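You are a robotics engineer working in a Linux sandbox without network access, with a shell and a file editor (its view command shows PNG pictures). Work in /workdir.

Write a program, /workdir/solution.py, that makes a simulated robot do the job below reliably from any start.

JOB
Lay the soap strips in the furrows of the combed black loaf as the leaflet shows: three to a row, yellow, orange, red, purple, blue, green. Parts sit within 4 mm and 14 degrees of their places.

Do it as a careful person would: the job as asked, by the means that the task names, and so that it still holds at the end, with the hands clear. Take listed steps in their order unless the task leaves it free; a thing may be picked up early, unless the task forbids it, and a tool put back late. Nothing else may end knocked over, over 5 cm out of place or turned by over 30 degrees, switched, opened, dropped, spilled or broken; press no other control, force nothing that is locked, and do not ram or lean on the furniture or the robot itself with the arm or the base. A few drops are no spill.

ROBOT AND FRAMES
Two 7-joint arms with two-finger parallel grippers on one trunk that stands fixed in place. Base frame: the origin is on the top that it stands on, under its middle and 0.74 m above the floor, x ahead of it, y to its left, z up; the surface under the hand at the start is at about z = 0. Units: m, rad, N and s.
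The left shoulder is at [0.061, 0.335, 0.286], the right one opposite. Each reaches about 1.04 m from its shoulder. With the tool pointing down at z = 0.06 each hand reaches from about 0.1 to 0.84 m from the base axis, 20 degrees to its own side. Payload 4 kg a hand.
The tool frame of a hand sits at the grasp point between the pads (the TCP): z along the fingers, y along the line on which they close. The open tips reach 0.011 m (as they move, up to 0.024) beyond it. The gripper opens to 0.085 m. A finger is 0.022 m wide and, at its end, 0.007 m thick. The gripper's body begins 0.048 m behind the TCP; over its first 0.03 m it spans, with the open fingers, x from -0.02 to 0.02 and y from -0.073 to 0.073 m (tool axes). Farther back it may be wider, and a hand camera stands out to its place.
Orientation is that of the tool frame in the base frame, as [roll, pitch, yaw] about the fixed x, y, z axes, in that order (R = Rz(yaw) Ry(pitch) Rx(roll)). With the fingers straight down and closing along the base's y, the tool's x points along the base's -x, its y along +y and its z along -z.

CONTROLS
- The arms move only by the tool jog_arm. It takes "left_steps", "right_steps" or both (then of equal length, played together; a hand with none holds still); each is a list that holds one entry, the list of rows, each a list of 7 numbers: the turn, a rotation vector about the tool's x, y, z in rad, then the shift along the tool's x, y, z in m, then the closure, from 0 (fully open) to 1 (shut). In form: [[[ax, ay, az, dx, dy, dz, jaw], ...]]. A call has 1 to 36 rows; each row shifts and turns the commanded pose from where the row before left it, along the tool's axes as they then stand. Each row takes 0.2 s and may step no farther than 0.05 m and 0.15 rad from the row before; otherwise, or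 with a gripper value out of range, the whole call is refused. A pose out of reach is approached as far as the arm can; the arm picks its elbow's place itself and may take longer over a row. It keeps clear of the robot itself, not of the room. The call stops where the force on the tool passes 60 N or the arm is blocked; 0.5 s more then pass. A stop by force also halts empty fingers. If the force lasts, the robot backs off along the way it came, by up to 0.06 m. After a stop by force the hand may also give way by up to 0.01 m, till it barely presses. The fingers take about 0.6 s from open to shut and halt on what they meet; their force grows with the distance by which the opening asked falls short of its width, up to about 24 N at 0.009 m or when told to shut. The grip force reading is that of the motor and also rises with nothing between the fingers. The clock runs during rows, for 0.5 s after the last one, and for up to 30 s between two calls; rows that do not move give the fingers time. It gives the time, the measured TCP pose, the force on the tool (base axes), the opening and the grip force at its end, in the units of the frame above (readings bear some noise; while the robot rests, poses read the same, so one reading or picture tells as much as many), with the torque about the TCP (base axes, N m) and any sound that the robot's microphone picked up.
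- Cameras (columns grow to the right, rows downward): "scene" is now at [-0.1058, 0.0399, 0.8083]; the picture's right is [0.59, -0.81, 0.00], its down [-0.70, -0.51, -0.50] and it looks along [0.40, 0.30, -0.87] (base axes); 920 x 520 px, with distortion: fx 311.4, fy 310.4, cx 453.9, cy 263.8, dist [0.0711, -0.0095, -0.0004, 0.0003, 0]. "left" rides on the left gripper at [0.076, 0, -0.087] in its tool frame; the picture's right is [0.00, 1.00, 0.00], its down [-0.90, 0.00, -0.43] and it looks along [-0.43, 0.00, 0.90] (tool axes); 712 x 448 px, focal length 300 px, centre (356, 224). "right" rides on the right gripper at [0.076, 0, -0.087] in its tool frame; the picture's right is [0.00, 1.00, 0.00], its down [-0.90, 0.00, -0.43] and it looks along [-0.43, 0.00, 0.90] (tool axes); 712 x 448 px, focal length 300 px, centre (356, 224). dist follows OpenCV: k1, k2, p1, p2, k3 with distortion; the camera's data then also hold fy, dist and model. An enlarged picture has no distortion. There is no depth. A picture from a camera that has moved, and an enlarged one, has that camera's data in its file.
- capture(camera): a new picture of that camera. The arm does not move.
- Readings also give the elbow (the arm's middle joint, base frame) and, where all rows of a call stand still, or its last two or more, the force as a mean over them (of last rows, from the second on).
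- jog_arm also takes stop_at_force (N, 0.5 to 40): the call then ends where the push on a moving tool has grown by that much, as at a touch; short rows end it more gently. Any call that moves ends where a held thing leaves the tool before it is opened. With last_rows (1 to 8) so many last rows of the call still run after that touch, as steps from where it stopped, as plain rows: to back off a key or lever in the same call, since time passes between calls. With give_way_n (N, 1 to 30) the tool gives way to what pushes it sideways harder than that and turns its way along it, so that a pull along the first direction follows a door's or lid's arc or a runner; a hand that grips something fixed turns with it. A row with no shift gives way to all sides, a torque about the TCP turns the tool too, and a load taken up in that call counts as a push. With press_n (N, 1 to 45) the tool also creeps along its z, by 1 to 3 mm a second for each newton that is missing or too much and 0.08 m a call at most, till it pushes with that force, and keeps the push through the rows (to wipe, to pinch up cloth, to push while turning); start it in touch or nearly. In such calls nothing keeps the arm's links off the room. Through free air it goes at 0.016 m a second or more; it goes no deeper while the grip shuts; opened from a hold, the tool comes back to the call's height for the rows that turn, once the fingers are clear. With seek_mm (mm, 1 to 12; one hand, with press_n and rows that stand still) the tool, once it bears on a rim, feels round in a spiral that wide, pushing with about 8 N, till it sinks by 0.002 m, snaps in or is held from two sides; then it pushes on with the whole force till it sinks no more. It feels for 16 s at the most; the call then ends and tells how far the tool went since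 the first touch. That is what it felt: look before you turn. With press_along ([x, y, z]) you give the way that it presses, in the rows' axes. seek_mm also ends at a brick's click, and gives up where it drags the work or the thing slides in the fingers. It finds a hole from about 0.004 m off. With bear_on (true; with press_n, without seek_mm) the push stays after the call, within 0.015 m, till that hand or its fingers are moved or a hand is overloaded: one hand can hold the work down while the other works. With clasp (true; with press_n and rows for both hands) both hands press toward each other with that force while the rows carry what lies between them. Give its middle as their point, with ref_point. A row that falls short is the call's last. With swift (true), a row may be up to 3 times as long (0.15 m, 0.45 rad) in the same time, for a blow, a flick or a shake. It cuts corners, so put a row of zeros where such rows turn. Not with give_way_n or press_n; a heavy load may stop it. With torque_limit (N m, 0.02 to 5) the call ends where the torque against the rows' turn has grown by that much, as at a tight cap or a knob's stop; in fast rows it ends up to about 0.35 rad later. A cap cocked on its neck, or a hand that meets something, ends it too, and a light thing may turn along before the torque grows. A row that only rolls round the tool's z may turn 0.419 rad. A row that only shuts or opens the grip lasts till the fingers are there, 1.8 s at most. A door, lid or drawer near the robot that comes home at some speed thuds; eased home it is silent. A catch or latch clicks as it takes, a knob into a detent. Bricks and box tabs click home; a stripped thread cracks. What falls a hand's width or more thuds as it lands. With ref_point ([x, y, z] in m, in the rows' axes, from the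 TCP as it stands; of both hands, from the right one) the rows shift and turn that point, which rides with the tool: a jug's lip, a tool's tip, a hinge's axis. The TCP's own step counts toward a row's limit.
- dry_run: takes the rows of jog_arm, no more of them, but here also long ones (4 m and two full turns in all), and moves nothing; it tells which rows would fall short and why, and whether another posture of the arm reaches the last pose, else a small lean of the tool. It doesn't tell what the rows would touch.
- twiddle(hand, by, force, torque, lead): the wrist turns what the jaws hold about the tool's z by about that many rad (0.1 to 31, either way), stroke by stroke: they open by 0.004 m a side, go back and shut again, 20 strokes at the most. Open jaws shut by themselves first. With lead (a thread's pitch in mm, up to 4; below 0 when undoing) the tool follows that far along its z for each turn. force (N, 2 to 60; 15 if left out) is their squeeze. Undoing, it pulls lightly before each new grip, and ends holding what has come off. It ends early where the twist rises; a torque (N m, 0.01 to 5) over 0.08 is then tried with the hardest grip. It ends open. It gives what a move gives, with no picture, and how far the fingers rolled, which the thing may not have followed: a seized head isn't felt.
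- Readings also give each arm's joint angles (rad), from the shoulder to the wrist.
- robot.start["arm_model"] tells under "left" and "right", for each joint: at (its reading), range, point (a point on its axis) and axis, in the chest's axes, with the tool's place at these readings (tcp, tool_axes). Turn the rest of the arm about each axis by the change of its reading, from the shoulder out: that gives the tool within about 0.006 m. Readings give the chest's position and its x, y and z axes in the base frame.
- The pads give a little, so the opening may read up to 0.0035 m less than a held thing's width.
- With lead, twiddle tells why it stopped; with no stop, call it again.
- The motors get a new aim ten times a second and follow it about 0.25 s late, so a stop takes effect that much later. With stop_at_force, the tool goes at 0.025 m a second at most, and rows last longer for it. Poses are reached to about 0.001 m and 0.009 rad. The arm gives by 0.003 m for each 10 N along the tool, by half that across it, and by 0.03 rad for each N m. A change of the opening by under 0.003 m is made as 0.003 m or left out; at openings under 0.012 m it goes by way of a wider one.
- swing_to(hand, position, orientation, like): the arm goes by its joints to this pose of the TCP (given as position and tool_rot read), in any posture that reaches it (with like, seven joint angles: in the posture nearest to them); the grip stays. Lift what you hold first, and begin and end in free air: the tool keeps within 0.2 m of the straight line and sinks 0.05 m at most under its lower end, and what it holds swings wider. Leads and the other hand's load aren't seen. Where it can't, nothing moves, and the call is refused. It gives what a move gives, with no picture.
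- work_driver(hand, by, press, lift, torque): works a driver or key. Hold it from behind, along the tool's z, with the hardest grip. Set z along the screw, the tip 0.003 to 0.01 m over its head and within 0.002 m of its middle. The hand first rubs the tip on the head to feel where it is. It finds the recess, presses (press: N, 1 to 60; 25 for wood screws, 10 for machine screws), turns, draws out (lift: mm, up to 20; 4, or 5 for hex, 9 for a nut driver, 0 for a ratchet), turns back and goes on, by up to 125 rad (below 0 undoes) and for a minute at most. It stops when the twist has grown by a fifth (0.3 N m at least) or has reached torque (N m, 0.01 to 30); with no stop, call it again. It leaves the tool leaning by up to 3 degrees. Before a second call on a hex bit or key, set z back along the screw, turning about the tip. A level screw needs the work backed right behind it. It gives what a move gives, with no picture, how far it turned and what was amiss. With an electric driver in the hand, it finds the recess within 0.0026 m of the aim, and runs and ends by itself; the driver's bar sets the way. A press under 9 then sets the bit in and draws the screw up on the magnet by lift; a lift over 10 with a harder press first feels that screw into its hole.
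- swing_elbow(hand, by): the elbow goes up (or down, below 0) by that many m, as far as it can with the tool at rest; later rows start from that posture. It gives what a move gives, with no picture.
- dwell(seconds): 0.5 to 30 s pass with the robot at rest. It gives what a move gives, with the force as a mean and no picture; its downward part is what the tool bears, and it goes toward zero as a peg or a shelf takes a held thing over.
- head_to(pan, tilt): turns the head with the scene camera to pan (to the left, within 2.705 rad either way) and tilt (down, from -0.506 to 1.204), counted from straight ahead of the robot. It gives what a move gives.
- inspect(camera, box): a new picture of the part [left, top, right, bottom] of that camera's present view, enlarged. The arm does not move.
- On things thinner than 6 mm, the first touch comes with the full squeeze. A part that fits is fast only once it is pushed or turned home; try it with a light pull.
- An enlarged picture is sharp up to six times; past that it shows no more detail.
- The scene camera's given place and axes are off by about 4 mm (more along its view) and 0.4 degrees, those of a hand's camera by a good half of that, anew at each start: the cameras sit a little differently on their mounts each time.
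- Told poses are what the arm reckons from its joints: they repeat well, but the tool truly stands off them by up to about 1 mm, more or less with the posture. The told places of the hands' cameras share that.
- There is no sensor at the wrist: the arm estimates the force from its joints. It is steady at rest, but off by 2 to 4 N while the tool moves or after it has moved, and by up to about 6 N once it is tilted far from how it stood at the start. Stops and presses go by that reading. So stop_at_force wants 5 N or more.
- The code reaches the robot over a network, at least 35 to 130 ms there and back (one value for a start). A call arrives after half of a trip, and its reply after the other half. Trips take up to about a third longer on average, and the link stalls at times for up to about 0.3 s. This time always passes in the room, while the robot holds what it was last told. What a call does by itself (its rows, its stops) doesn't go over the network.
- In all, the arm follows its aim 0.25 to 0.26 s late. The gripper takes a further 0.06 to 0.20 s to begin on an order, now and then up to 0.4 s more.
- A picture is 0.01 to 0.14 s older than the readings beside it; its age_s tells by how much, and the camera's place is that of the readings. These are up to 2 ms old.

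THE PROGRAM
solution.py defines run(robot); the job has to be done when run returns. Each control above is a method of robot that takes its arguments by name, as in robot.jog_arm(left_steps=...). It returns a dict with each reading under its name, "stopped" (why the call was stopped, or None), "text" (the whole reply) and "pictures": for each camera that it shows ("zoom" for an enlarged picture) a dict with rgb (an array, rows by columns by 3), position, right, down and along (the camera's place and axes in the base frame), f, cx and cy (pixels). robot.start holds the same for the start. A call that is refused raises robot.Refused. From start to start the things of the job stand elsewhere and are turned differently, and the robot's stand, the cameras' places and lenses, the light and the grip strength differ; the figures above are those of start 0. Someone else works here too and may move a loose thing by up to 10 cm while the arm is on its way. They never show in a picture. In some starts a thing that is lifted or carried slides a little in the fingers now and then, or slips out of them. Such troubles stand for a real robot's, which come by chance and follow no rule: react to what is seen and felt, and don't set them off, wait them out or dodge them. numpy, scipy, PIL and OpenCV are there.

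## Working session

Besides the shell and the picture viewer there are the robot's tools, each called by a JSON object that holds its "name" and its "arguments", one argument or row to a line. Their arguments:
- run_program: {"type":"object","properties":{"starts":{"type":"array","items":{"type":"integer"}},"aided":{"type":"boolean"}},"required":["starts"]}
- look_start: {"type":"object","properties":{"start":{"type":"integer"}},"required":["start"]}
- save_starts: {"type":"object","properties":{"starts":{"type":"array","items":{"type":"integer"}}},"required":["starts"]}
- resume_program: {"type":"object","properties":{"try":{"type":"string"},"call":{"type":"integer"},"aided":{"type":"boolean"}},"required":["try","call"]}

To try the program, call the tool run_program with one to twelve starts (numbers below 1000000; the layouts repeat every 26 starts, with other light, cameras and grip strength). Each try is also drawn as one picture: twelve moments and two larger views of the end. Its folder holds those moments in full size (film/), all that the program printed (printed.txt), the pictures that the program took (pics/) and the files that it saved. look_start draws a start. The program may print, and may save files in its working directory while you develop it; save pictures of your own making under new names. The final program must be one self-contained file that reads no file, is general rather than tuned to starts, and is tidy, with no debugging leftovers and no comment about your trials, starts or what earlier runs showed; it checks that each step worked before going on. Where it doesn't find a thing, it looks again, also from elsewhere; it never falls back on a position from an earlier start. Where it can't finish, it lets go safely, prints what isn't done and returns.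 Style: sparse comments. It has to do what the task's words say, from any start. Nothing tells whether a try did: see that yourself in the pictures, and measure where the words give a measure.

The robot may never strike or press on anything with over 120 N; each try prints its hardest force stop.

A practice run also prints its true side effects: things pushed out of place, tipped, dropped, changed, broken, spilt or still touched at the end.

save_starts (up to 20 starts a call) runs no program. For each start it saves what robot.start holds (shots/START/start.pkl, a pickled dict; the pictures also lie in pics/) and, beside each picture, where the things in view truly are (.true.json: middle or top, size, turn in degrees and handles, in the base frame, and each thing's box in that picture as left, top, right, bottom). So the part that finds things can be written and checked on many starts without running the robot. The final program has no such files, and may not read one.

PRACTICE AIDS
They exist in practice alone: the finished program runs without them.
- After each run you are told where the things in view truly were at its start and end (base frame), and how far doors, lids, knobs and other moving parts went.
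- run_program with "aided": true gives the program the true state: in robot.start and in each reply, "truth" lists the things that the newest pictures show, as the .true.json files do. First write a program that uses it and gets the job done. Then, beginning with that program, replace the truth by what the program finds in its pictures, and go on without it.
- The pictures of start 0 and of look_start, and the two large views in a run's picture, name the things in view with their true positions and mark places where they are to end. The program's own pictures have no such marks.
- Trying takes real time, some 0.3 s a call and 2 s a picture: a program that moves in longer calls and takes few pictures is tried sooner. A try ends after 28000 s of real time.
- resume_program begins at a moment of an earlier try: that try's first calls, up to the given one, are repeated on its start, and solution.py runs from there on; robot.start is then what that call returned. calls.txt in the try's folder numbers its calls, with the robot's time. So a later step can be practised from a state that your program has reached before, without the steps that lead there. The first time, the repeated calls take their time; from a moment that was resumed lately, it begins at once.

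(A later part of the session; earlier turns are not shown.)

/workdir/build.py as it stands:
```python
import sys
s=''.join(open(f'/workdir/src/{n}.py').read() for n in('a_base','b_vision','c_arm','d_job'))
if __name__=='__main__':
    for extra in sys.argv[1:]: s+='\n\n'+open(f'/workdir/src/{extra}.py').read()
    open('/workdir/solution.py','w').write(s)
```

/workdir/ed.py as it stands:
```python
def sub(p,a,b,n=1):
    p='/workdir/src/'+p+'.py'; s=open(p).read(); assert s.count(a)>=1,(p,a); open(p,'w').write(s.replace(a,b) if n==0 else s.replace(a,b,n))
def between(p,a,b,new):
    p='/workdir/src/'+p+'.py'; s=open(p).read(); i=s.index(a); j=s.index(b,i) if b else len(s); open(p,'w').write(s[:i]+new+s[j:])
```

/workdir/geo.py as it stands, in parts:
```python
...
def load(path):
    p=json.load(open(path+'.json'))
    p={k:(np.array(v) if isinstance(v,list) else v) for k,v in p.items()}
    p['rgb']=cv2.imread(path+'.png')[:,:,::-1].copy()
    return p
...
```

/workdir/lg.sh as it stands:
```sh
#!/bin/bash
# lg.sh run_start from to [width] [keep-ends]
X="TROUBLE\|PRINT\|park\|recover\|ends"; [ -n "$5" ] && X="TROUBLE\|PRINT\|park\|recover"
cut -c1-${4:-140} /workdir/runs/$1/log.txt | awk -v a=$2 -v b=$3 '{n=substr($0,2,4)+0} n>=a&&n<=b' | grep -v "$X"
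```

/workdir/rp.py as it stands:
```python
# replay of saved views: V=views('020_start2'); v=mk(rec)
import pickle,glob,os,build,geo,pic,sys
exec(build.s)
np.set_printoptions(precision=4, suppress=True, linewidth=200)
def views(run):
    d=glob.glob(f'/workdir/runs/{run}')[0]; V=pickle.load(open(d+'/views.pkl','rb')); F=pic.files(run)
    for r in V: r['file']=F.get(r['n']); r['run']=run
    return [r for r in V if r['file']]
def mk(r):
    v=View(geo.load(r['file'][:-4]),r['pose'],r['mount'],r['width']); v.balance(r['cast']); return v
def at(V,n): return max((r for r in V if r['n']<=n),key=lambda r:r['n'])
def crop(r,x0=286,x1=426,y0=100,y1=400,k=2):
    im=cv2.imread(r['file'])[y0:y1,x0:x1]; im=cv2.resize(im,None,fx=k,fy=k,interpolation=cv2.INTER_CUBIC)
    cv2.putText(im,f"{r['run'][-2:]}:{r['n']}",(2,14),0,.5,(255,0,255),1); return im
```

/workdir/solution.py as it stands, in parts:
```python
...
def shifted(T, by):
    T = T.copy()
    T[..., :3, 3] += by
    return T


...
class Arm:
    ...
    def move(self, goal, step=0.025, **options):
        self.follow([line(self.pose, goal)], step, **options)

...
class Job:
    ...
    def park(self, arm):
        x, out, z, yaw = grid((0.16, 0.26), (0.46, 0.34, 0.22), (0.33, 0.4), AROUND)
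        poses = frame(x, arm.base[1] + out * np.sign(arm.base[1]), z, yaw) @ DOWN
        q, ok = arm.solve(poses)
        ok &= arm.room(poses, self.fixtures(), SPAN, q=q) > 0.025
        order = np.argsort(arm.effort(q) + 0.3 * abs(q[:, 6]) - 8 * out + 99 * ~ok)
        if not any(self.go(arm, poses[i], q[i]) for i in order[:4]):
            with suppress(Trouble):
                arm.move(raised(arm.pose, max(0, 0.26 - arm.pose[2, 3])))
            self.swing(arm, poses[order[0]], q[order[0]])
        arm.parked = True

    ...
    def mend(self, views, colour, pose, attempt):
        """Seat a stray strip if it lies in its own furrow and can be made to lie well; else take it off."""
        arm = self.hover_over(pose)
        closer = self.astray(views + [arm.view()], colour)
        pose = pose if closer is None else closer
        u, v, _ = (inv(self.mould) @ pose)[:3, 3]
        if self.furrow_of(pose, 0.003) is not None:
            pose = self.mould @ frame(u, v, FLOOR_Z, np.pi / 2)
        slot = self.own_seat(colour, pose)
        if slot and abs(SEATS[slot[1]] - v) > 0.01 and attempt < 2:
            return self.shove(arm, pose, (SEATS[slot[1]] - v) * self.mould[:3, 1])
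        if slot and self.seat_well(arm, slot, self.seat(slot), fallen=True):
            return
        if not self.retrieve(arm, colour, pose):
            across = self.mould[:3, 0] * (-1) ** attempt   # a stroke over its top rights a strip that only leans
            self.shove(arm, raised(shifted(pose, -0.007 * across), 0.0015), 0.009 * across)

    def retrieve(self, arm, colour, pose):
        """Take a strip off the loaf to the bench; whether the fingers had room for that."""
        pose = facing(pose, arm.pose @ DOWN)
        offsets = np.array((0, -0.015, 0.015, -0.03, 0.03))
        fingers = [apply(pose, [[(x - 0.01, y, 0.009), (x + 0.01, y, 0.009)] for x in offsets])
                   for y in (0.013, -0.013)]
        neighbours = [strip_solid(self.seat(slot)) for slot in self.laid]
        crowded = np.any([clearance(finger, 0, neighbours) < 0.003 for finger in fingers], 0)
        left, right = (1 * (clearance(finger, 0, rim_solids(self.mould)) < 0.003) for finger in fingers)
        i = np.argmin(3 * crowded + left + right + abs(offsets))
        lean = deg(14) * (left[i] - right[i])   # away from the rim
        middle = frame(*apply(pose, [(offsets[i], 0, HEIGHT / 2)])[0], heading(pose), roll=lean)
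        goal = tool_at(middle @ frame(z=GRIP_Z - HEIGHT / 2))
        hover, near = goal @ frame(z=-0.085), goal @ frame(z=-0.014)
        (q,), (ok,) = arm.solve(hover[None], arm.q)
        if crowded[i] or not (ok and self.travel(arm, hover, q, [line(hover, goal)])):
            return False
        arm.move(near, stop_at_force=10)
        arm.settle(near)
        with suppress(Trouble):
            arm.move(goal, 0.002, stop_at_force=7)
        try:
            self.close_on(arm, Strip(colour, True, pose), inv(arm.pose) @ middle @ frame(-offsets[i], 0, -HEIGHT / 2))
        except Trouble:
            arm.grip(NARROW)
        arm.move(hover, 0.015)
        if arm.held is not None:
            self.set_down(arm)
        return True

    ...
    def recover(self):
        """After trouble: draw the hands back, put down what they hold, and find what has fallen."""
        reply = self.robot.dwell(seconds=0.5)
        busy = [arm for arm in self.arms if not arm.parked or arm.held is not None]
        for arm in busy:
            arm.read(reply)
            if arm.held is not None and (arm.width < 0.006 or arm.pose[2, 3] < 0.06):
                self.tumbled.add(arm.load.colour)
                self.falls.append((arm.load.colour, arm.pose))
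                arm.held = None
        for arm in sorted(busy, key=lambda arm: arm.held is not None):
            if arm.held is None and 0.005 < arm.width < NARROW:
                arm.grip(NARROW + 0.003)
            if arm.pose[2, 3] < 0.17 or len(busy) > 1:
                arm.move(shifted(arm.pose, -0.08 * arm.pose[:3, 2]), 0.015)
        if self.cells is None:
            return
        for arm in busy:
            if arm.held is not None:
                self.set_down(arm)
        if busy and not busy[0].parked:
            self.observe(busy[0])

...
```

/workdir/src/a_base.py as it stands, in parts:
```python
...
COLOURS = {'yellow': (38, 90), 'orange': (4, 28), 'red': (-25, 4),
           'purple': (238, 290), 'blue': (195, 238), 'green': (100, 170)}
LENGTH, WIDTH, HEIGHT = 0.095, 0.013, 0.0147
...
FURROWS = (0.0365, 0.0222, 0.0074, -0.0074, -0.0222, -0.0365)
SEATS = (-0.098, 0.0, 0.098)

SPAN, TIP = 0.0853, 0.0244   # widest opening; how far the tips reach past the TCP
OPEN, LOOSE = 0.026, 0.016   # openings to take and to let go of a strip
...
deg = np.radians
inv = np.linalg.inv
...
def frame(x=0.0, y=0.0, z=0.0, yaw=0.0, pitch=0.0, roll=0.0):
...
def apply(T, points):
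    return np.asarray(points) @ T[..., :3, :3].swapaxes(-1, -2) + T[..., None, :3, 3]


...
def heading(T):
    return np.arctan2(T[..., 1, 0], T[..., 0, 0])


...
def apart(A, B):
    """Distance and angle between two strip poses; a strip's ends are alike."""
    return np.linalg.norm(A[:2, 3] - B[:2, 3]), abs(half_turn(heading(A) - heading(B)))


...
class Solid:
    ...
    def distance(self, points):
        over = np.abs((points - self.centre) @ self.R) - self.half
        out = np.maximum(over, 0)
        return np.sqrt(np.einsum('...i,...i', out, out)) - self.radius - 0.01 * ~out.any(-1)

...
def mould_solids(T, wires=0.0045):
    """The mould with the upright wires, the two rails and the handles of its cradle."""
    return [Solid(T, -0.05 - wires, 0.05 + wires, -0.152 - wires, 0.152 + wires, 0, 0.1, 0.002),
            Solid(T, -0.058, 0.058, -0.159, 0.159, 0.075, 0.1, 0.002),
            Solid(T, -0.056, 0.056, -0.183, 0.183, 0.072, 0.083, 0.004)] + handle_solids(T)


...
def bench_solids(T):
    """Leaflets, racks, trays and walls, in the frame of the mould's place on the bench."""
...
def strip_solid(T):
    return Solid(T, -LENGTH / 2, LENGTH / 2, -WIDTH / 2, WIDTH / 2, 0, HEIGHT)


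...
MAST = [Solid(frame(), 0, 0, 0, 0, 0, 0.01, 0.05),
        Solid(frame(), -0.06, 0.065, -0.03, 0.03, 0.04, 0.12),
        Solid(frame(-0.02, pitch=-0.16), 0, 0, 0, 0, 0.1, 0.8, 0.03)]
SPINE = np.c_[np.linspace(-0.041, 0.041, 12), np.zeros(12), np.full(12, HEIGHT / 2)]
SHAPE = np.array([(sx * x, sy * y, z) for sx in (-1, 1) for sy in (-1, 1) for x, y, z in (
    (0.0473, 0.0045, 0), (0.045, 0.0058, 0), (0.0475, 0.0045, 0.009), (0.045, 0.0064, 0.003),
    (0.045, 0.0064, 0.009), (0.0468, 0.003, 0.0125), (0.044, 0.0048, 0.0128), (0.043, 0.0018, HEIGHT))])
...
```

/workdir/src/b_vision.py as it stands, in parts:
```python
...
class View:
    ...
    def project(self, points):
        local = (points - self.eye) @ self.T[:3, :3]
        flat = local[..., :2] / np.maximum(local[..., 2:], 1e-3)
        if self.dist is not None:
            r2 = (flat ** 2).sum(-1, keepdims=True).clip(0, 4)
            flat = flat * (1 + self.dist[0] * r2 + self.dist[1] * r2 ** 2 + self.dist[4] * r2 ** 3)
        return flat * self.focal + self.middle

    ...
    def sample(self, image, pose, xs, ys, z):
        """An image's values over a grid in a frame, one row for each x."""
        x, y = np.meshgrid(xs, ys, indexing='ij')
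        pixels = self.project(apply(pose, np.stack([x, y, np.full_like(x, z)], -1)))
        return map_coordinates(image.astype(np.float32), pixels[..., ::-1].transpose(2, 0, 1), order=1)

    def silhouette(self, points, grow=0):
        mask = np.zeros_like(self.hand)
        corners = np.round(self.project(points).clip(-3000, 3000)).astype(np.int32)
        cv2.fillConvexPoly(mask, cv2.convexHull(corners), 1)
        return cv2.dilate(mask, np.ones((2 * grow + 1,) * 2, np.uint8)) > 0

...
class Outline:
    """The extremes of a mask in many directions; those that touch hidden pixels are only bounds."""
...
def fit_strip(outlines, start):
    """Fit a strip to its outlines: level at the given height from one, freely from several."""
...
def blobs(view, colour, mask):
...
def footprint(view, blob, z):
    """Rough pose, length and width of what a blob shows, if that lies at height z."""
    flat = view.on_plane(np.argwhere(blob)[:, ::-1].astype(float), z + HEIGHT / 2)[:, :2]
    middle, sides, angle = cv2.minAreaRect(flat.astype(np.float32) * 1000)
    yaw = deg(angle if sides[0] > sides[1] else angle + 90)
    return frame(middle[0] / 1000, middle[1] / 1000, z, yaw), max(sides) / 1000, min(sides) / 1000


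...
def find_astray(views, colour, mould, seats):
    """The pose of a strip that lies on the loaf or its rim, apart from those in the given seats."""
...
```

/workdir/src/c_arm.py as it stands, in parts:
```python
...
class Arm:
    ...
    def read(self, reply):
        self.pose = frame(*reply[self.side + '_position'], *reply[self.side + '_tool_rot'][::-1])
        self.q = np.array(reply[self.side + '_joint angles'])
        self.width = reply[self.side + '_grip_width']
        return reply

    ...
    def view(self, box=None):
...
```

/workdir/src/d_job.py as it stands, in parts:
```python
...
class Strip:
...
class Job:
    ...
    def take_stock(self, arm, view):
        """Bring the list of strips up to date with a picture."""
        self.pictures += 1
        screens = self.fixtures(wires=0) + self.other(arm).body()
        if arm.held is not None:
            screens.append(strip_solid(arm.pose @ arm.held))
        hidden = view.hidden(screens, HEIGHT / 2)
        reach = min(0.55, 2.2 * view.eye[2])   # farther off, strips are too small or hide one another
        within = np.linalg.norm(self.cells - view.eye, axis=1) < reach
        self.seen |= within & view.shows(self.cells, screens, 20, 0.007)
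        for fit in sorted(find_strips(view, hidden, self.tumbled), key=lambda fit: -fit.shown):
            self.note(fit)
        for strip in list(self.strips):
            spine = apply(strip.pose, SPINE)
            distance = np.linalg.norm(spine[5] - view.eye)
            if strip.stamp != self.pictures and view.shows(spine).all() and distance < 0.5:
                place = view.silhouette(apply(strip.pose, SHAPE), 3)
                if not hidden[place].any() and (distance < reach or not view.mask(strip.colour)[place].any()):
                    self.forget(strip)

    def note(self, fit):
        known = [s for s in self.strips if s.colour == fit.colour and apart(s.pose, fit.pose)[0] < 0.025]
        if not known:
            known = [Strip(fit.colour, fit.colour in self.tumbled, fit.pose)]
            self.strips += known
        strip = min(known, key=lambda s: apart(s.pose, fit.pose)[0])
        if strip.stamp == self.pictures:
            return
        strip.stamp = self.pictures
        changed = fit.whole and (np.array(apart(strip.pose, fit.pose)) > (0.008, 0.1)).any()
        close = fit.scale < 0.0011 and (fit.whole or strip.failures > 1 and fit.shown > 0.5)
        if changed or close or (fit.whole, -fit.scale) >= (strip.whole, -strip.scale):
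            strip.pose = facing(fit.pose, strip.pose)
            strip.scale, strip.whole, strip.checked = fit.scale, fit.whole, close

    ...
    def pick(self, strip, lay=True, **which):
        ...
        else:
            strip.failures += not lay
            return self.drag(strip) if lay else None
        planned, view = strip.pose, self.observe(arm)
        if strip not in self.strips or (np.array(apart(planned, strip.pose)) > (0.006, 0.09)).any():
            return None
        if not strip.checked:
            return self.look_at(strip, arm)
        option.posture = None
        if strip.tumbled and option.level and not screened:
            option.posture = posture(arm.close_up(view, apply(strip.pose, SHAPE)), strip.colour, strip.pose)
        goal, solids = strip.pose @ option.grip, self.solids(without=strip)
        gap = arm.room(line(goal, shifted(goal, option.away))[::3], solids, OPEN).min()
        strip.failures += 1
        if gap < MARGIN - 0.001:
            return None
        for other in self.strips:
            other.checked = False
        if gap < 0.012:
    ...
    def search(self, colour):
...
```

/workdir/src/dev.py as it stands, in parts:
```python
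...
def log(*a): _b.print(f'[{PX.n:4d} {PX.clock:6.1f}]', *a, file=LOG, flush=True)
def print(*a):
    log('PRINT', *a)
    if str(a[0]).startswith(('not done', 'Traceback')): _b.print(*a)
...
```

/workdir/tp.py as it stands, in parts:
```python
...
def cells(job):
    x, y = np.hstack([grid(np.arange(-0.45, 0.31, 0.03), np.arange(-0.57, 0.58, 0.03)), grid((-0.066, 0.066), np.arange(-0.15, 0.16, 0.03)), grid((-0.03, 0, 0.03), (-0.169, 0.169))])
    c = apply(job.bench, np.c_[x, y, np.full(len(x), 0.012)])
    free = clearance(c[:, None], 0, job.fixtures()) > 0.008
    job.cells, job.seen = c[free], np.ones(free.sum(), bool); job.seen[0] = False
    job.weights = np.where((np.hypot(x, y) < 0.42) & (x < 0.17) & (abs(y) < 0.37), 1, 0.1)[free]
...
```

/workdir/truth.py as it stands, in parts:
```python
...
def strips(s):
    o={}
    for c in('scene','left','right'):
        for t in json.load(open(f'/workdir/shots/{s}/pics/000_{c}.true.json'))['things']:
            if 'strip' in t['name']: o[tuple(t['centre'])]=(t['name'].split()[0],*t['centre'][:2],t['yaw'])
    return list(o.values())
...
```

View /workdir/t.png

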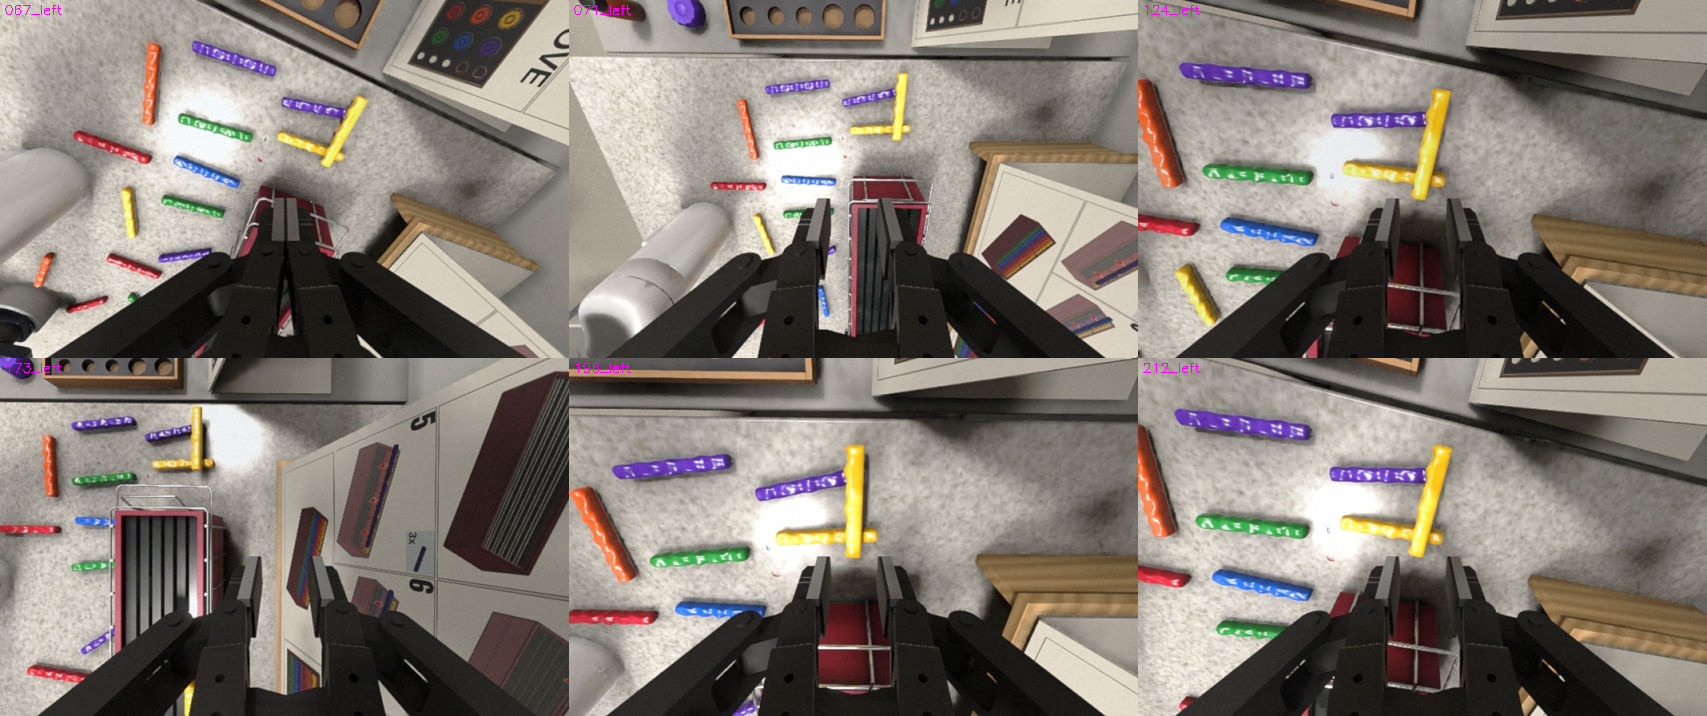

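```bash
cd /workdir && cp -r src src_bak_035 && cat > t9.py <<'E'
from rp import *
V=views('035_start116')
for n in (56,59,103,147,168,174,183,189):
    r=at(V,n); view=mk(r)
    screens=MAST+mould_solids(r['mould'],0)+bench_solids(r['bench'])
    hidden=view.hidden(screens,HEIGHT/2); coloured=view.mask()
    for colour in ('yellow','purple'):
        mask=view.mask(colour)
        covered = hidden | (cv2.morphologyEx((coloured & ~mask).astype(np.uint8), cv2.MORPH_OPEN, np.ones((5, 5))) > 0)
        for blob in blobs(view,colour,mask&~hidden):
            rough,l,w=footprint(view,blob,0)
            if np.linalg.norm(rough[:2,3]-(.38,.55))>.06: continue
            f=fit_strip([Outline(view,blob,covered,rough)],rough)
            print(n,colour,rough[:2,3],'l,w %.3f %.3f'%(l,w),'err %.4f allowed %.4f'%(f.error,.0012+1.2*f.scale),'ends',f.ends,'shown %.2f filled %.2f'%(f.shown,f.filled))
E
python t9.py
```

```text
56 yellow [0.3964 0.5343] l,w 0.121 0.077 err 0.0098 allowed 0.0025 ends 2 shown 0.97 filled 0.45
56 purple [0.3598 0.5641] l,w 0.081 0.014 err 0.0005 allowed 0.0025 ends 1 shown 0.85 filled 0.86
59 yellow [0.3953 0.5352] l,w 0.119 0.074 err 0.0110 allowed 0.0028 ends 2 shown 0.97 filled 0.46
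59 purple [0.3588 0.564 ] l,w 0.079 0.014 err 0.0031 allowed 0.0027 ends 1 shown 0.84 filled 0.80
103 yellow [0.3955 0.5343] l,w 0.119 0.076 err 0.0108 allowed 0.0021 ends 2 shown 0.98 filled 0.43
103 purple [0.358  0.5636] l,w 0.079 0.013 err 0.0005 allowed 0.0021 ends 1 shown 0.83 filled 0.78
147 yellow [0.3706 0.5487] l,w 0.100 0.095 err 0.0119 allowed 0.0030 ends 2 shown 0.90 filled 0.36
147 purple [0.3547 0.5631] l,w 0.072 0.015 err 0.0049 allowed 0.0030 ends 1 shown 0.84 filled 0.59
168 yellow [0.3943 0.5344] l,w 0.119 0.075 err 0.0099 allowed 0.0021 ends 2 shown 0.92 filled 0.55
168 purple [0.3571 0.5636] l,w 0.078 0.013 err 0.0004 allowed 0.0021 ends 1 shown 0.81 filled 0.78
174 yellow [0.3693 0.5477] l,w 0.101 0.095 err 0.0096 allowed 0.0031 ends 2 shown 0.92 filled 0.47
174 purple [0.3507 0.5622] l,w 0.067 0.015 err 0.0057 allowed 0.0032 ends 2 shown 0.76 filled 0.61
183 yellow [0.3953 0.5346] l,w 0.119 0.076 err 0.0108 allowed 0.0021 ends 2 shown 0.97 filled 0.42
183 purple [0.3582 0.5638] l,w 0.079 0.013 err 0.0004 allowed 0.0021 ends 1 shown 0.83 filled 0.77
189 yellow [0.3936 0.5314] l,w 0.115 0.075 err 0.0108 allowed 0.0025 ends 2 shown 0.99 filled 0.46
189 purple [0.3572 0.5629] l,w 0.078 0.015 err 0.0049 allowed 0.0025 ends 1 shown 0.87 filled 0.66
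```

```bash
cd /workdir && cat > e1.py <<'E'
from ed import *
between('b_vision','def find_strips(','def find_astray(','''def bars(view, blob, rough):
    """The straight parts of a blob of strips that touch one another, each with its rough pose."""
    poses, steps = rough @ frame(yaw=deg(np.arange(0, 180, 4))), np.arange(-0.11, 0.11, 0.002)
    rest, parts = blob, []
    while rest.sum() > 0.12 * blob.sum() and len(parts) < 3:
        tops = [view.sample(2 * rest + blob, pose, steps, steps, HEIGHT / 2) for pose in poses]
        scores = np.array([cv2.blur(top, (7, 47)) - 0.7 * cv2.blur(top, (11, 51)) for top in tops])
        k, i, j = np.unravel_index(scores.argmax(), scores.shape)
        pose = poses[k] @ frame(steps[i], steps[j])
        parts.append((blob & view.silhouette(apply(pose, SHAPE * (1.15, 1.25, 1)), 1), pose))
        rest = rest & ~parts[-1][0]
    return parts if len(parts) > 1 and rest.sum() <= 0.12 * blob.sum() else []


def strips_in(view, blob, hidden, propped):
    """The strip that a blob shows, or the strips if it shows several. One that is propped up fits less well."""
    def good(fit, propped):
        return fit.error < (0.0025 if propped else 0.0012) + 1.2 * fit.scale and fit.filled > 0.5 and fit.ends

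    rough, length, width = footprint(view, blob, 0)
    if 0.028 < length < 0.135 and 0.006 < width < 0.045:
        fit = fit_strip([Outline(view, blob, hidden, rough)], rough)
        if good(fit, propped):
            return [fit]
    area = blob.sum() / max(view.silhouette(apply(rough, SHAPE)).sum(), 1)
    parts = bars(view, blob, rough) if 1.15 < area < 3.3 and length < 0.21 else []
    shared = sum(part for part, _ in parts) > 1
    fits = [fit_strip([Outline(view, part & ~shared, hidden | shared | blob & ~part, pose)], pose)
            for part, pose in parts if (part & ~shared).sum() > 40]
    return [fit for fit in fits if good(fit, True) and fit.shown > 0.5]


def find_strips(view, hidden, tumbled=()):
    """Strips on the bench. Those of the tumbled colours, and those that touch others, may be propped up."""
    found, coloured = [], view.mask()
    for colour in COLOURS:
        mask = view.mask(colour)
        others = cv2.morphologyEx((coloured & ~mask).astype(np.uint8), cv2.MORPH_OPEN, np.ones((5, 5)))
        others = cv2.dilate(others, np.ones((5, 5), np.uint8)) > 0
        for blob in blobs(view, colour, mask & ~hidden):
            for fit in strips_in(view, blob, hidden | others & ~blob, colour in tumbled or others[blob].any()):
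                fit.colour, fit.whole = colour, fit.ends == 2 and fit.shown > 0.85
                found.append(fit)
    return found


''')
E
python e1.py && python build.py && cat > t9.py <<'E'
from rp import *
import time
V=views('035_start116')
for n in (56,59,103,147,168,174,183,189):
    r=at(V,n); view=mk(r)
    screens=MAST+mould_solids(r['mould'],0)+bench_solids(r['bench'])
    hidden=view.hidden(screens,HEIGHT/2); t=time.time()
    F=find_strips(view,hidden); t=time.time()-t
    for f in F:
        if np.linalg.norm(f.pose[:2,3]-(.38,.55))>.06: continue
        print(n,f.colour,f.pose[:2,3],round(np.degrees(heading(f.pose))),'err %.4f scale %.4f'%(f.error,f.scale),'ends',f.ends,'shown %.2f filled %.2f'%(f.shown,f.filled),'t %.2f'%t)
E
python t9.py
```

```text
56 yellow [0.3794 0.5168] -177 err 0.0008 scale 0.0011 ends 2 shown 0.77 filled 0.93 t 0.17
56 yellow [0.4091 0.5489] 89 err 0.0007 scale 0.0011 ends 2 shown 0.79 filled 0.99 t 0.17
56 purple [0.3667 0.5652] 11 err 0.0005 scale 0.0011 ends 1 shown 0.85 filled 0.86 t 0.17
59 yellow [0.3794 0.5167] -177 err 0.0005 scale 0.0013 ends 2 shown 0.78 filled 0.90 t 0.15
59 yellow [0.4067 0.5494] 90 err 0.0006 scale 0.0013 ends 2 shown 0.79 filled 1.00 t 0.15
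59 purple [0.3666 0.5661] 13 err 0.0005 scale 0.0013 ends 1 shown 0.81 filled 0.83 t 0.15
103 yellow [0.4057 0.5477] 90 err 0.0008 scale 0.0007 ends 1 shown 0.84 filled 0.95 t 0.17
103 yellow [0.3794 0.5167] -177 err 0.0005 scale 0.0008 ends 2 shown 0.82 filled 0.78 t 0.17
103 purple [0.3664 0.5664] 13 err 0.0005 scale 0.0007 ends 1 shown 0.82 filled 0.79 t 0.17
147 yellow [0.3787 0.517 ] -177 err 0.0008 scale 0.0014 ends 2 shown 0.79 filled 0.86 t 0.16
147 yellow [0.3994 0.5561] -89 err 0.0009 scale 0.0014 ends 1 shown 0.78 filled 0.85 t 0.16
147 purple [0.3664 0.5659] 12 err 0.0006 scale 0.0015 ends 1 shown 0.77 filled 0.65 t 0.16
168 yellow [0.3792 0.5166] -177 err 0.0004 scale 0.0008 ends 2 shown 0.83 filled 0.76 t 0.15
168 yellow [0.404  0.5468] 90 err 0.0006 scale 0.0007 ends 1 shown 0.85 filled 0.90 t 0.15
168 purple [0.3664 0.5664] 13 err 0.0004 scale 0.0007 ends 1 shown 0.80 filled 0.79 t 0.15
174 yellow [0.3778 0.5172] -176 err 0.0023 scale 0.0016 ends 2 shown 0.70 filled 0.87 t 0.19
174 yellow [0.3983 0.5581] -84 err 0.0009 scale 0.0016 ends 1 shown 0.80 filled 0.81 t 0.19
174 purple [0.3647 0.566 ] 12 err 0.0004 scale 0.0017 ends 1 shown 0.68 filled 0.61 t 0.19
183 yellow [0.4057 0.548 ] 90 err 0.0009 scale 0.0007 ends 1 shown 0.83 filled 0.94 t 0.15
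183 yellow [0.3795 0.5167] -177 err 0.0005 scale 0.0008 ends 2 shown 0.82 filled 0.80 t 0.15
183 purple [0.3666 0.5665] 13 err 0.0004 scale 0.0007 ends 1 shown 0.83 filled 0.78 t 0.15
189 yellow [0.3795 0.5162] -177 err 0.0013 scale 0.0011 ends 1 shown 0.81 filled 0.78 t 0.17
189 yellow [0.4028 0.542 ] 90 err 0.0007 scale 0.0011 ends 2 shown 0.80 filled 0.84 t 0.17
189 purple [0.366  0.5662] 14 err 0.0009 scale 0.0011 ends 1 shown 0.79 filled 0.74 t 0.17
```

```bash
cd /workdir && cat > e2.py <<'E'
from ed import *
sub('d_job','''        known = [s for s in self.strips if s.colour == fit.colour and apart(s.pose, fit.pose)[0] < 0.025]
        if not known:
            known = [Strip(fit.colour, fit.colour in self.tumbled, fit.pose)]
            self.strips += known
        strip = min(known, key=lambda s: apart(s.pose, fit.pose)[0])
        if strip.stamp == self.pictures:
            return
        strip.stamp = self.pictures
''','''        near = [s for s in self.strips if s.colour == fit.colour and apart(s.pose, fit.pose)[0] < 0.025]
        if any(s.stamp == self.pictures and abs(apply(inv(s.pose) @ fit.pose, SPINE)[:, 1]).max() < 0.01 for s in near):
            return
        strip = min((s for s in near if s.stamp != self.pictures),
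                    key=lambda s: np.dot(apart(s.pose, fit.pose), (1, 0.05)), default=None)
        if strip is None:
            strip = Strip(fit.colour, fit.colour in self.tumbled, fit.pose)
            self.strips.append(strip)
        strip.stamp = self.pictures
''')
sub('d_job','''        option.posture = None
        if strip.tumbled and option.level and not screened:
''','''        heap = [s for s in self.strips if strip_solid(s.pose).distance(apply(strip.pose, SPINE)).min() < 0.005]
        for member in heap if len(heap) > 1 else ():
            member.tumbled = True
            self.tumbled.add(member.colour)
        option.posture = None
        if strip.tumbled and option.level and not screened and len(heap) == 1:
''')
E
python e2.py && python build.py && cat > t10.py <<'E'
from rp import *
import random, multiprocessing as mp
old={}
exec(open('src_bak_035/a_base.py').read()+open('src_bak_035/b_vision.py').read(),old)
def one(r):
    view=mk(r)
    screens=MAST+mould_solids(r['mould'],0)+bench_solids(r['bench'])
    if r['held'] is not None: screens.append(strip_solid(r['pose']@r['held']))
    hidden=view.hidden(screens,HEIGHT/2)
    out=[]
    for name,fn in (('old',old['find_strips']),('new',find_strips)):
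        for f in fn(view,hidden):
            T=[t for t in r['truth'] if t['name'].startswith(f.colour)]
            d=min([np.linalg.norm(np.array(t['centre'][:2])-f.pose[:2,3]) for t in T],default=1)
            if f.colour!='green': out.append((name,r['file'],f.colour,d,f.whole,f.scale,f.pose[:2,3].round(3)))
    return out
R=[]
for d in sorted(glob.glob('runs/03[45]_start*')):
    V=[r for r in views(os.path.basename(d)) if r['box'] is None and r['mould'] is not None and r['bench'] is not None and r['n']>20]
    random.seed(1); R+=random.sample(V,min(60,len(V)))
with mp.Pool(os.cpu_count()) as p: O=sum(p.map(one,R),[])
for name in ('old','new'):
    d=np.array([o[3] for o in O if o[0]==name]); print(name,len(d),[(d>k).sum() for k in (.003,.006,.012,.025,.06)])
oldbad={(o[1],o[2]) for o in O if o[0]=='old' and o[3]>.012}
for o in O:
    if o[0]=='new' and o[3]>.012 and (o[1],o[2]) not in oldbad: print(o[1][-38:],o[2],round(o[3],3),o[4],round(o[5],4),o[6])
E
nproc; time python t10.py
```

```text
2
old 3248 [np.int64(453), np.int64(87), np.int64(19), np.int64(6), np.int64(4)]
new 3331 [np.int64(488), np.int64(108), np.int64(23), np.int64(8), np.int64(5)]
ir/runs/034_start104/pics/472_left.png red 0.522 False 0.0012 [-0.125  0.358]
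ir/runs/034_start108/pics/127_left.png purple 0.058 False 0.0017 [0.315 0.256]
ir/runs/035_start116/pics/186_left.png yellow 0.012 False 0.0016 [0.394 0.558]
r/runs/035_start116/pics/1054_left.png yellow 0.012 False 0.0016 [0.394 0.558]
ir/runs/035_start116/pics/788_left.png yellow 0.012 False 0.0011 [0.416 0.549]
ir/runs/035_start122/pics/386_left.png red 0.492 False 0.002 [-0.096 -0.338]
real	3m17.351s
user	6m9.587s
sys	0m9.664s
```

```bash
cd /workdir && cat > t9.py <<'E'
from rp import *
ims=[]
for run,f,c in (('034_start104','472_left','red'),('034_start108','127_left','purple'),('035_start122','386_left','red')):
    r=[r for r in views(run) if r['file'].endswith('/'+f+'.png')][0]; view=mk(r)
    screens=MAST+mould_solids(r['mould'],0)+bench_solids(r['bench'])
    hidden=view.hidden(screens,HEIGHT/2); im=cv2.imread(r['file'])
    for fit in find_strips(view,hidden):
        if fit.colour==c:
            cv2.polylines(im,[cv2.convexHull(view.project(apply(fit.pose,SHAPE)).astype(np.int32))],True,(255,255,0),1)
            print(run,fit.pose[:2,3],fit.error,fit.shown,fit.filled,fit.ends)
    ims.append(im)
cv2.imwrite('t.png',np.hstack(ims))
E
python t9.py
```

```text
034_start104 [-0.1251  0.3581] 0.0030572127897737704 0.9699436443331246 0.7979341510652034 1
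034_start108 [0.1766 0.5156] 0.00029536080681769023 1.0 0.7290715372907154 2
034_start108 [0.3153 0.2563] 0.0005928923778367442 0.6650366748166259 0.7757352941176471 1
034_start108 [0.3294 0.549 ] 0.0005894302284582228 1.0 0.6958637469586375 2
035_start122 [ 0.3346 -0.0978] 0.0018574755835669213 0.9763488543976349 0.9417108251324754 1
035_start122 [-0.0955 -0.338 ] 0.004407703861908872 0.4841802492809204 0.9207920792079208 1
```

View /workdir/t.png

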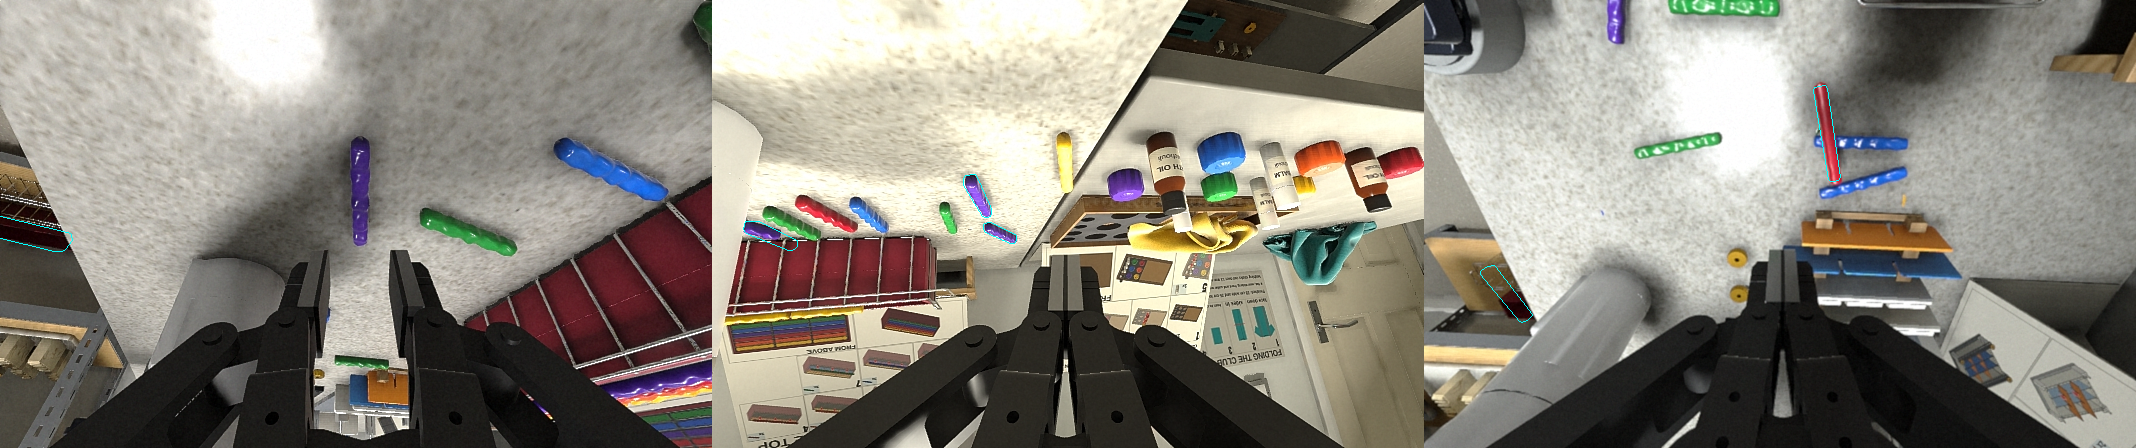

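```bash
cd /workdir && cat > e3.py <<'E'
from ed import *
sub('d_job','''            self.note(fit)
''','''            if (inv(self.bench) @ fit.pose)[0, 3] > BENCH_EDGE:
                self.note(fit)
''')
sub('d_job','np.arange(-0.45, 0.31, 0.03)','np.arange(BENCH_EDGE, 0.31, 0.03)')
sub('a_base','''SEATS = (-0.098, 0.0, 0.098)
''','''SEATS = (-0.098, 0.0, 0.098)
BENCH_EDGE = -0.45   # from the mould's middle, toward the robot
''')
E
python e3.py; grep -n "retrieve" runs/035_start118/log.txt | head -20; awk '/retrieve/{f=1} f{print; n++} n>45{exit}' runs/035_start118/log.txt | cut -c1-200
```

```text
101:[ 259  423.7] retrieve right orange ndarray
102:[ 269  439.0]   retrieve TROUBLE right arm fell short
109:[ 281  455.7] retrieve right orange ndarray
114:[ 297  481.8] retrieve right orange ndarray
119:[ 313  508.3] retrieve right orange ndarray
121:[ 319  517.6]   retrieve TROUBLE right arm stopped in row 3 (right hand): the held thing left the tool; the commanded pose is now the measured one
128:[ 331  535.2] retrieve right orange ndarray
130:[ 340  547.4]   retrieve TROUBLE right arm stopped in row 3 (right hand): the held thing left the tool; the commanded pose is now the measured one
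154:[ 405  654.5] retrieve left orange ndarray
155:[ 413  667.7]   retrieve TROUBLE left arm fell short
162:[ 425  680.9] retrieve left orange ndarray
164:[ 432  690.9]   retrieve TROUBLE left arm stopped in row 3 (left hand): the held thing left the tool; the commanded pose is now the measured one
171:[ 444  705.0] retrieve left orange ndarray
172:[ 453  719.1]   retrieve TROUBLE left arm fell short
179:[ 465  732.2] retrieve left orange ndarray
181:[ 471  741.3]   retrieve TROUBLE left arm stopped in row 3 (left hand): the held thing left the tool; the commanded pose is now the measured one
188:[ 483  755.5] retrieve left orange ndarray
[ 259  423.7] retrieve right orange ndarray
[ 269  439.0]   retrieve TROUBLE right arm fell short
[ 269  439.0]   mend TROUBLE right arm fell short
[ 269  439.0] PRINT right arm fell short
[ 269  439.0] recover
[ 278  451.8]   ASTRAY orange (array([-0.0363,  0.0027,  0.0938]), np.float64(90.0), 'true [ 0.5 -1. ] z 0.099 yaw 90.0 tilt 54')
[ 278  451.8] mend list orange ndarray 1
[ 281  455.7]   ASTRAY orange (array([-0.0364,  0.0028,  0.0935]), np.float64(90.0), 'true [ 0.6 -1. ] z 0.099 yaw 90.0 tilt 54')
[ 281  455.7] retrieve right orange ndarray
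[ 286  464.3]    STOP stopped in row 2 (right hand): the held thing left the tool; the commanded pose is now the measured one
[ 294  477.9]   ASTRAY orange (array([-0.0362,  0.0029,  0.094 ]), np.float64(90.0), 'true [ 0.4 -0.1] z 0.099 yaw 90.0 tilt 54')
[ 294  477.9] mend list orange ndarray 2
[ 297  481.8]   ASTRAY orange (array([-0.0361,  0.003 ,  0.0936]), np.float64(90.0), 'true [ 0.4 -0.2] z 0.099 yaw 90.0 tilt 54')
[ 297  481.8] retrieve right orange ndarray
[ 302  490.8]    STOP stopped in row 2 (right hand): the held thing left the tool; the commanded pose is now the measured one
[ 310  504.3]   ASTRAY orange (array([-0.0357,  0.0032,  0.0937]), np.float64(90.0), 'true [-0.1 -0.4] z 0.099 yaw 90.0 tilt 54')
[ 310  504.3] mend list orange ndarray 3
[ 313  508.3]   ASTRAY orange (array([-0.0358,  0.0035,  0.0933]), np.float64(90.0), 'true [ 0.1 -0.7] z 0.099 yaw 90.0 tilt 54')
[ 313  508.3] retrieve right orange ndarray
[ 319  517.6]    STOP stopped in row 3 (right hand): the held thing left the tool; the commanded pose is now the measured one
[ 319  517.6]   retrieve TROUBLE right arm stopped in row 3 (right hand): the held thing left the tool; the commanded pose is now the measured one
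[ 319  517.6]   mend TROUBLE right arm stopped in row 3 (right hand): the held thing left the tool; the commanded pose is now the measured one
[ 319  517.6] PRINT right arm stopped in row 3 (right hand): the held thing left the tool; the commanded pose is now the measured one
[ 319  517.6] recover
[ 328  531.3]   ASTRAY orange (array([-0.0364,  0.0038,  0.0931]), np.float64(90.0), 'true [-0.4  0. ] z 0.099 yaw 90.0 tilt 54')
[ 328  531.3] mend list orange ndarray 4
[ 331  535.2]   ASTRAY orange (array([-0.0366,  0.0039,  0.0928]), np.float64(90.0), 'true [-0.2 -0.1] z 0.099 yaw 90.0 tilt 54')
[ 331  535.2] retrieve right orange ndarray
[ 340  547.4]    STOP stopped in row 3 (right hand): the held thing left the tool; the commanded pose is now the measured one
[ 340  547.4]   retrieve TROUBLE right arm stopped in row 3 (right hand): the held thing left the tool; the commanded pose is now the measured one
[ 340  547.4]   mend TROUBLE right arm stopped in row 3 (right hand): the held thing left the tool; the commanded pose is now the measured one
[ 340  547.4] PRINT right arm stopped in row 3 (right hand): the held thing left the tool; the commanded pose is now the measured one
[ 340  547.4] recover
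[ 349  561.2]   ASTRAY orange (array([-0.0363,  0.0043,  0.0933]), np.float64(90.0), 'true [ 0.5 -0.6] z 0.099 yaw 90.0 tilt 54')
[ 349  561.2] survey
[ 358  573.2] park right
[ 366  587.4] park left
[ 375  606.3]   known 13 seen 0.85 False green(0.260,0.263,174) blue(0.384,-0.221,158) red(0.463,-0.187,83) purple(0.389,0.366,163) red(0.480,0.316,77) purple(0.243,0.069,26) blue(0.127,0.003,80) gree
[ 375  606.3] pick orange(0.192,-0.274,71)
[ 375  606.3] park right
[ 376  609.2] swing right ndarray ndarray
[ 385  632.6]     ends [1.8 0.4]
[ 386  634.3]   -> <left direct=True gap=0 w=0.0129 at=0.030 p=0 r=0> held [0.0311 0.0008] q [ 1.124  0.874 -0.422  1.192  0.351  1.14   0.354]
[ 386  634.3] lay <left direct=True gap=0 w=0.0129 at=0.030 p=0 r=0> (1, 1)
[ 389  637.2]     ends [ 0.8 -0.4]
[ 391  639.8]     ends [ 1.  -0.8]
```

```bash
cd /workdir; cat > t11.py <<'E'
import re,glob,pickle,numpy as np,os
for d in sorted(glob.glob('runs/03[0345]_start*')):
    L=open(d+'/log.txt').read().split('\n')
    V=pickle.load(open(d+'/views.pkl','rb')); M=[r['mould'] for r in V if r['mould'] is not None][-1]
    calls=open(d+'/calls.txt').read().split('\n')
    for i,l in enumerate(L):
        if 'STOP' in l and 'held thing left' in l or 'has slipped' in l and 'PRINT' in l:
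            n=int(l[1:5]); 
            ctx=[x for x in L[:i] if re.search(r'\] (lay|set_down|pick|retrieve|turn_over|rake|drag)',x)][-1]
            if any('INJECT' in x for x in L[i-2:i+4]): continue
            if 'retrieve' in ctx or 'drag' in ctx: continue
            r=[r for r in V if r['n']>n][:1]
            print(d[5:],n,ctx[14:24].strip(),'calls since',n-int(ctx[1:5]),re.search(r'row \d+',l).group() if 'row' in l else '', 'LOAF' if any('ASTRAY' in x and 'None' not in x for x in L[i:i+14]) else '')
E
python t11.py | awk '{print}' | head -120; sed -n 1,3p runs/034_start100/calls.txt | cut -c1-300
```

```text
030_start18 392 lay <left calls since 4 row 3 
030_start18 467 set_down r calls since 3 row 13 
030_start19 37 pick yello calls since 8 row 4 
030_start19 322 pick purpl calls since 8 row 5 
030_start19 490 lay <left calls since 2 row 11 
030_start20 96 lay <right calls since 2 row 7 
030_start20 323 pick red(0 calls since 8 row 3 
030_start20 357 lay <left calls since 2 row 4 
030_start20 459 pick purpl calls since 10 row 5 
030_start34 513 pick green calls since 13 row 5 
030_start39 179 pick orang calls since 7 row 5 
033_start19 137 lay <right calls since 2 row 5 
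033_start19 293 pick red(0 calls since 9 row 5 
033_start39 445 pick blue( calls since 8 row 3 
033_start39 673 lay <left calls since 2 row 14 
033_start55 65 pick yello calls since 7 row 5 
033_start55 291 pick red(0 calls since 9 row 5 
033_start55 304 pick red(0 calls since 10 row 4 
033_start55 561 pick green calls since 9 row 4 
033_start8 451 set_down r calls since 2 row 3 
033_start8 494 pick green calls since 9 row 5 
034_start101 58 pick yello calls since 8 row 5 
034_start101 393 lay <left calls since 2 row 6 
034_start102 372 lay <left calls since 2 row 4 
034_start102 560 set_down l calls since 2 row 18 
034_start103 66 pick yello calls since 8 row 5 
034_start103 421 lay <left calls since 2 row 9 
034_start104 295 lay <left calls since 2 row 6 
034_start106 402 pick blue( calls since 8 row 5 
034_start106 452 pick blue( calls since 11 row 5 
034_start106 641 pick green calls since 8 row 5 
034_start108 104 pick yello calls since 11 row 4 
034_start108 155 pick orang calls since 8 row 5 
034_start108 318 lay <left calls since 2 row 5 
034_start108 492 pick blue( calls since 11 row 5 
034_start108 625 lay <left calls since 2 row 12 
034_start109 101 pick yello calls since 9 row 5 
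034_start109 402 pick purpl calls since 14 row 5 
034_start109 516 pick purpl calls since 9 row 4 
034_start109 613 pick blue( calls since 10 row 5 
034_start109 641 pick blue( calls since 11 row 5 
034_start109 652 pick blue( calls since 8 row 3 
034_start109 677 set_down r calls since 5 row 11 
034_start109 746 pick blue( calls since 10 row 5 
034_start109 849 lay <left calls since 2 row 6 
034_start110 145 pick orang calls since 9 row 5 
034_start110 232 lay <right calls since 2 row 7 
034_start39 357 pick purpl calls since 9 row 4 
034_start39 446 pick purpl calls since 11 row 5 
035_start112 459 pick blue( calls since 9 row 5 
035_start112 601 pick green calls since 10 row 5 
035_start113 387 set_down l calls since 6 row 3 
035_start113 751 pick blue( calls since 9 row 5 
035_start113 799 pick green calls since 8 row 5 
035_start115 429 pick blue( calls since 11 row 4 
035_start117 930 pick green calls since 12 row 5 
035_start118 749 pick blue( calls since 8 row 2 
035_start119 303 set_down r calls since 4 row 11 
035_start119 721 set_down r calls since 5 row 12 
035_start119 895 pick blue( calls since 10 row 4 
035_start120 82 pick yello calls since 8 row 5 
035_start120 229 pick orang calls since 9 row 5 
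035_start120 355 turn_over calls since 2 row 5 
035_start120 624 set_down r calls since 2 row 4 
035_start120 887 pick green calls since 8 row 5 
035_start122 131 pick yello calls since 8 row 5 
035_start122 365 turn_over calls since 11 row 3 
035_start122 439 pick red(0 calls since 9 row 5 
035_start123 108 set_down r calls since 2 row 9 
035_start123 371 lay <right calls since 2 row 7 
035_start123 488 pick purpl calls since 9 row 5 
035_start123 500 pick purpl calls since 9 row 5 
035_start123 579 lay <right calls since 2 row 10 
035_start123 719 pick green calls since 10 row 5 sed: can't read runs/034_start100/calls.txt: No such file or directory
```

```bash
cd /workdir && ./lg.sh 035_start120 215 262 420 | grep -v "SOUND" | head -50
```

```text
[ 220  322.6]   POSTURE  True False -0.2 true [-0.3 -0. ] z 0.099 yaw -90.0 tilt 0
[ 220  322.6]   judge (1, 1) True true [-0.3 -0.2] z 0.099 yaw -90.0 tilt 0
[ 220  322.6] pick orange(0.375,0.164,164)
[ 229  337.4]    STOP stopped in row 5 (left hand): the held thing left the tool; the commanded pose is now the measured one
[ 231  339.9]    REACH ['left hand out of reach, approached as far as the arm can: row 4 (row 4: joint 6 at its end (1 is at the shoulder); short by 0.004 m and 0.0 rad)'] [array([ 0.201,  1.175, -0.688,  1.044,  0.407,  1.929,  2.663]), array([-0.204,  0.3  ,  1.171,  1.365, -0.272,  1.655,  0.82 ])]
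[ 234  343.0]    REACH ['left hand out of reach, approached as far as the arm can: row 1 (row 1: joint 6, 7 at its end (1 is at the shoulder); short by 0.012 m and 0.0 rad)'] [array([ 0.389,  1.134, -0.246,  0.815,  0.152,  2.053,  2.916]), array([-0.204,  0.3  ,  1.171,  1.365, -0.272,  1.655,  0.82 ])]
[ 237  345.9]    REACH ['left hand out of reach, approached as far as the arm can: row 1 (row 1: joint 6, 7 at its end (1 is at the shoulder); short by 0.009 m and 0.017 rad)'] [array([ 0.469,  1.121, -0.007,  0.81 ,  0.009,  2.054,  3.026]), array([-0.204,  0.3  ,  1.171,  1.365, -0.272,  1.655,  0.82 ])]
[ 240  348.8]    REACH ['left hand out of reach, approached as far as the arm can: row 1 (row 1: joint 6, 7 at its end (1 is at the shoulder); short by 0.013 m and 0.017 rad)'] [array([ 0.49 ,  1.108,  0.059,  0.803, -0.031,  2.053,  3.058]), array([-0.204,  0.3  ,  1.171,  1.365, -0.272,  1.655,  0.82 ])]
[ 241  349.8] survey
[ 244  354.8]   known 13 seen 0.72 True blue(0.500,0.056,19) green(0.180,0.426,95) purple(0.261,0.319,145) green(0.084,0.589,128) red(0.278,0.468,51) green(0.231,0.096,153) red(0.150,0.276,102) blue(0.253,0.636,7) purple(0.362,0.683,170) purple(0.484,0.653,106) red(0.262,0.159,166) blue(0.358,0.084,149) orange(0.393,0.177,149)
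[ 244  354.8] pick orange(0.393,0.177,149)
[ 252  371.5]   -> <left direct=False gap=0 w=0.0156 at=-0.046 p=36 r=-8> held [-0.0193  0.    ] q [ 0.775  1.079  0.511  1.023 -0.213  1.731  0.239]
[ 252  371.5] set_down left
[ 259  382.5] pick orange(0.203,0.024,63)
```

```bash
cd /workdir && cat > e4.py <<'E'
from ed import *
sub('d_job','''        if not self.retrieve(arm, colour, pose):
''','''        if not self.retrieve(arm, colour, pose, deg((14, 22, 7)[attempt % 3])):
''')
sub('d_job','def retrieve(self, arm, colour, pose):','def retrieve(self, arm, colour, pose, lean):')
sub('d_job','''        lean = deg(14) * (left[i] - right[i])   # away from the rim
''','''        lean *= left[i] - right[i]   # away from the rim
''')
sub('d_job','''                arm.move(shifted(arm.pose, -0.08 * arm.pose[:3, 2]), 0.015)
''','''                with suppress(Trouble):
                    arm.move(shifted(arm.pose, -0.08 * arm.pose[:3, 2]), 0.015)
''')
E
python e4.py; python build.py dev x_slip && python -m pyflakes solution.py 2>/dev/null | head; awk 'length>120' src/[a-d]_*.py | head
```

```text
(no output)
```

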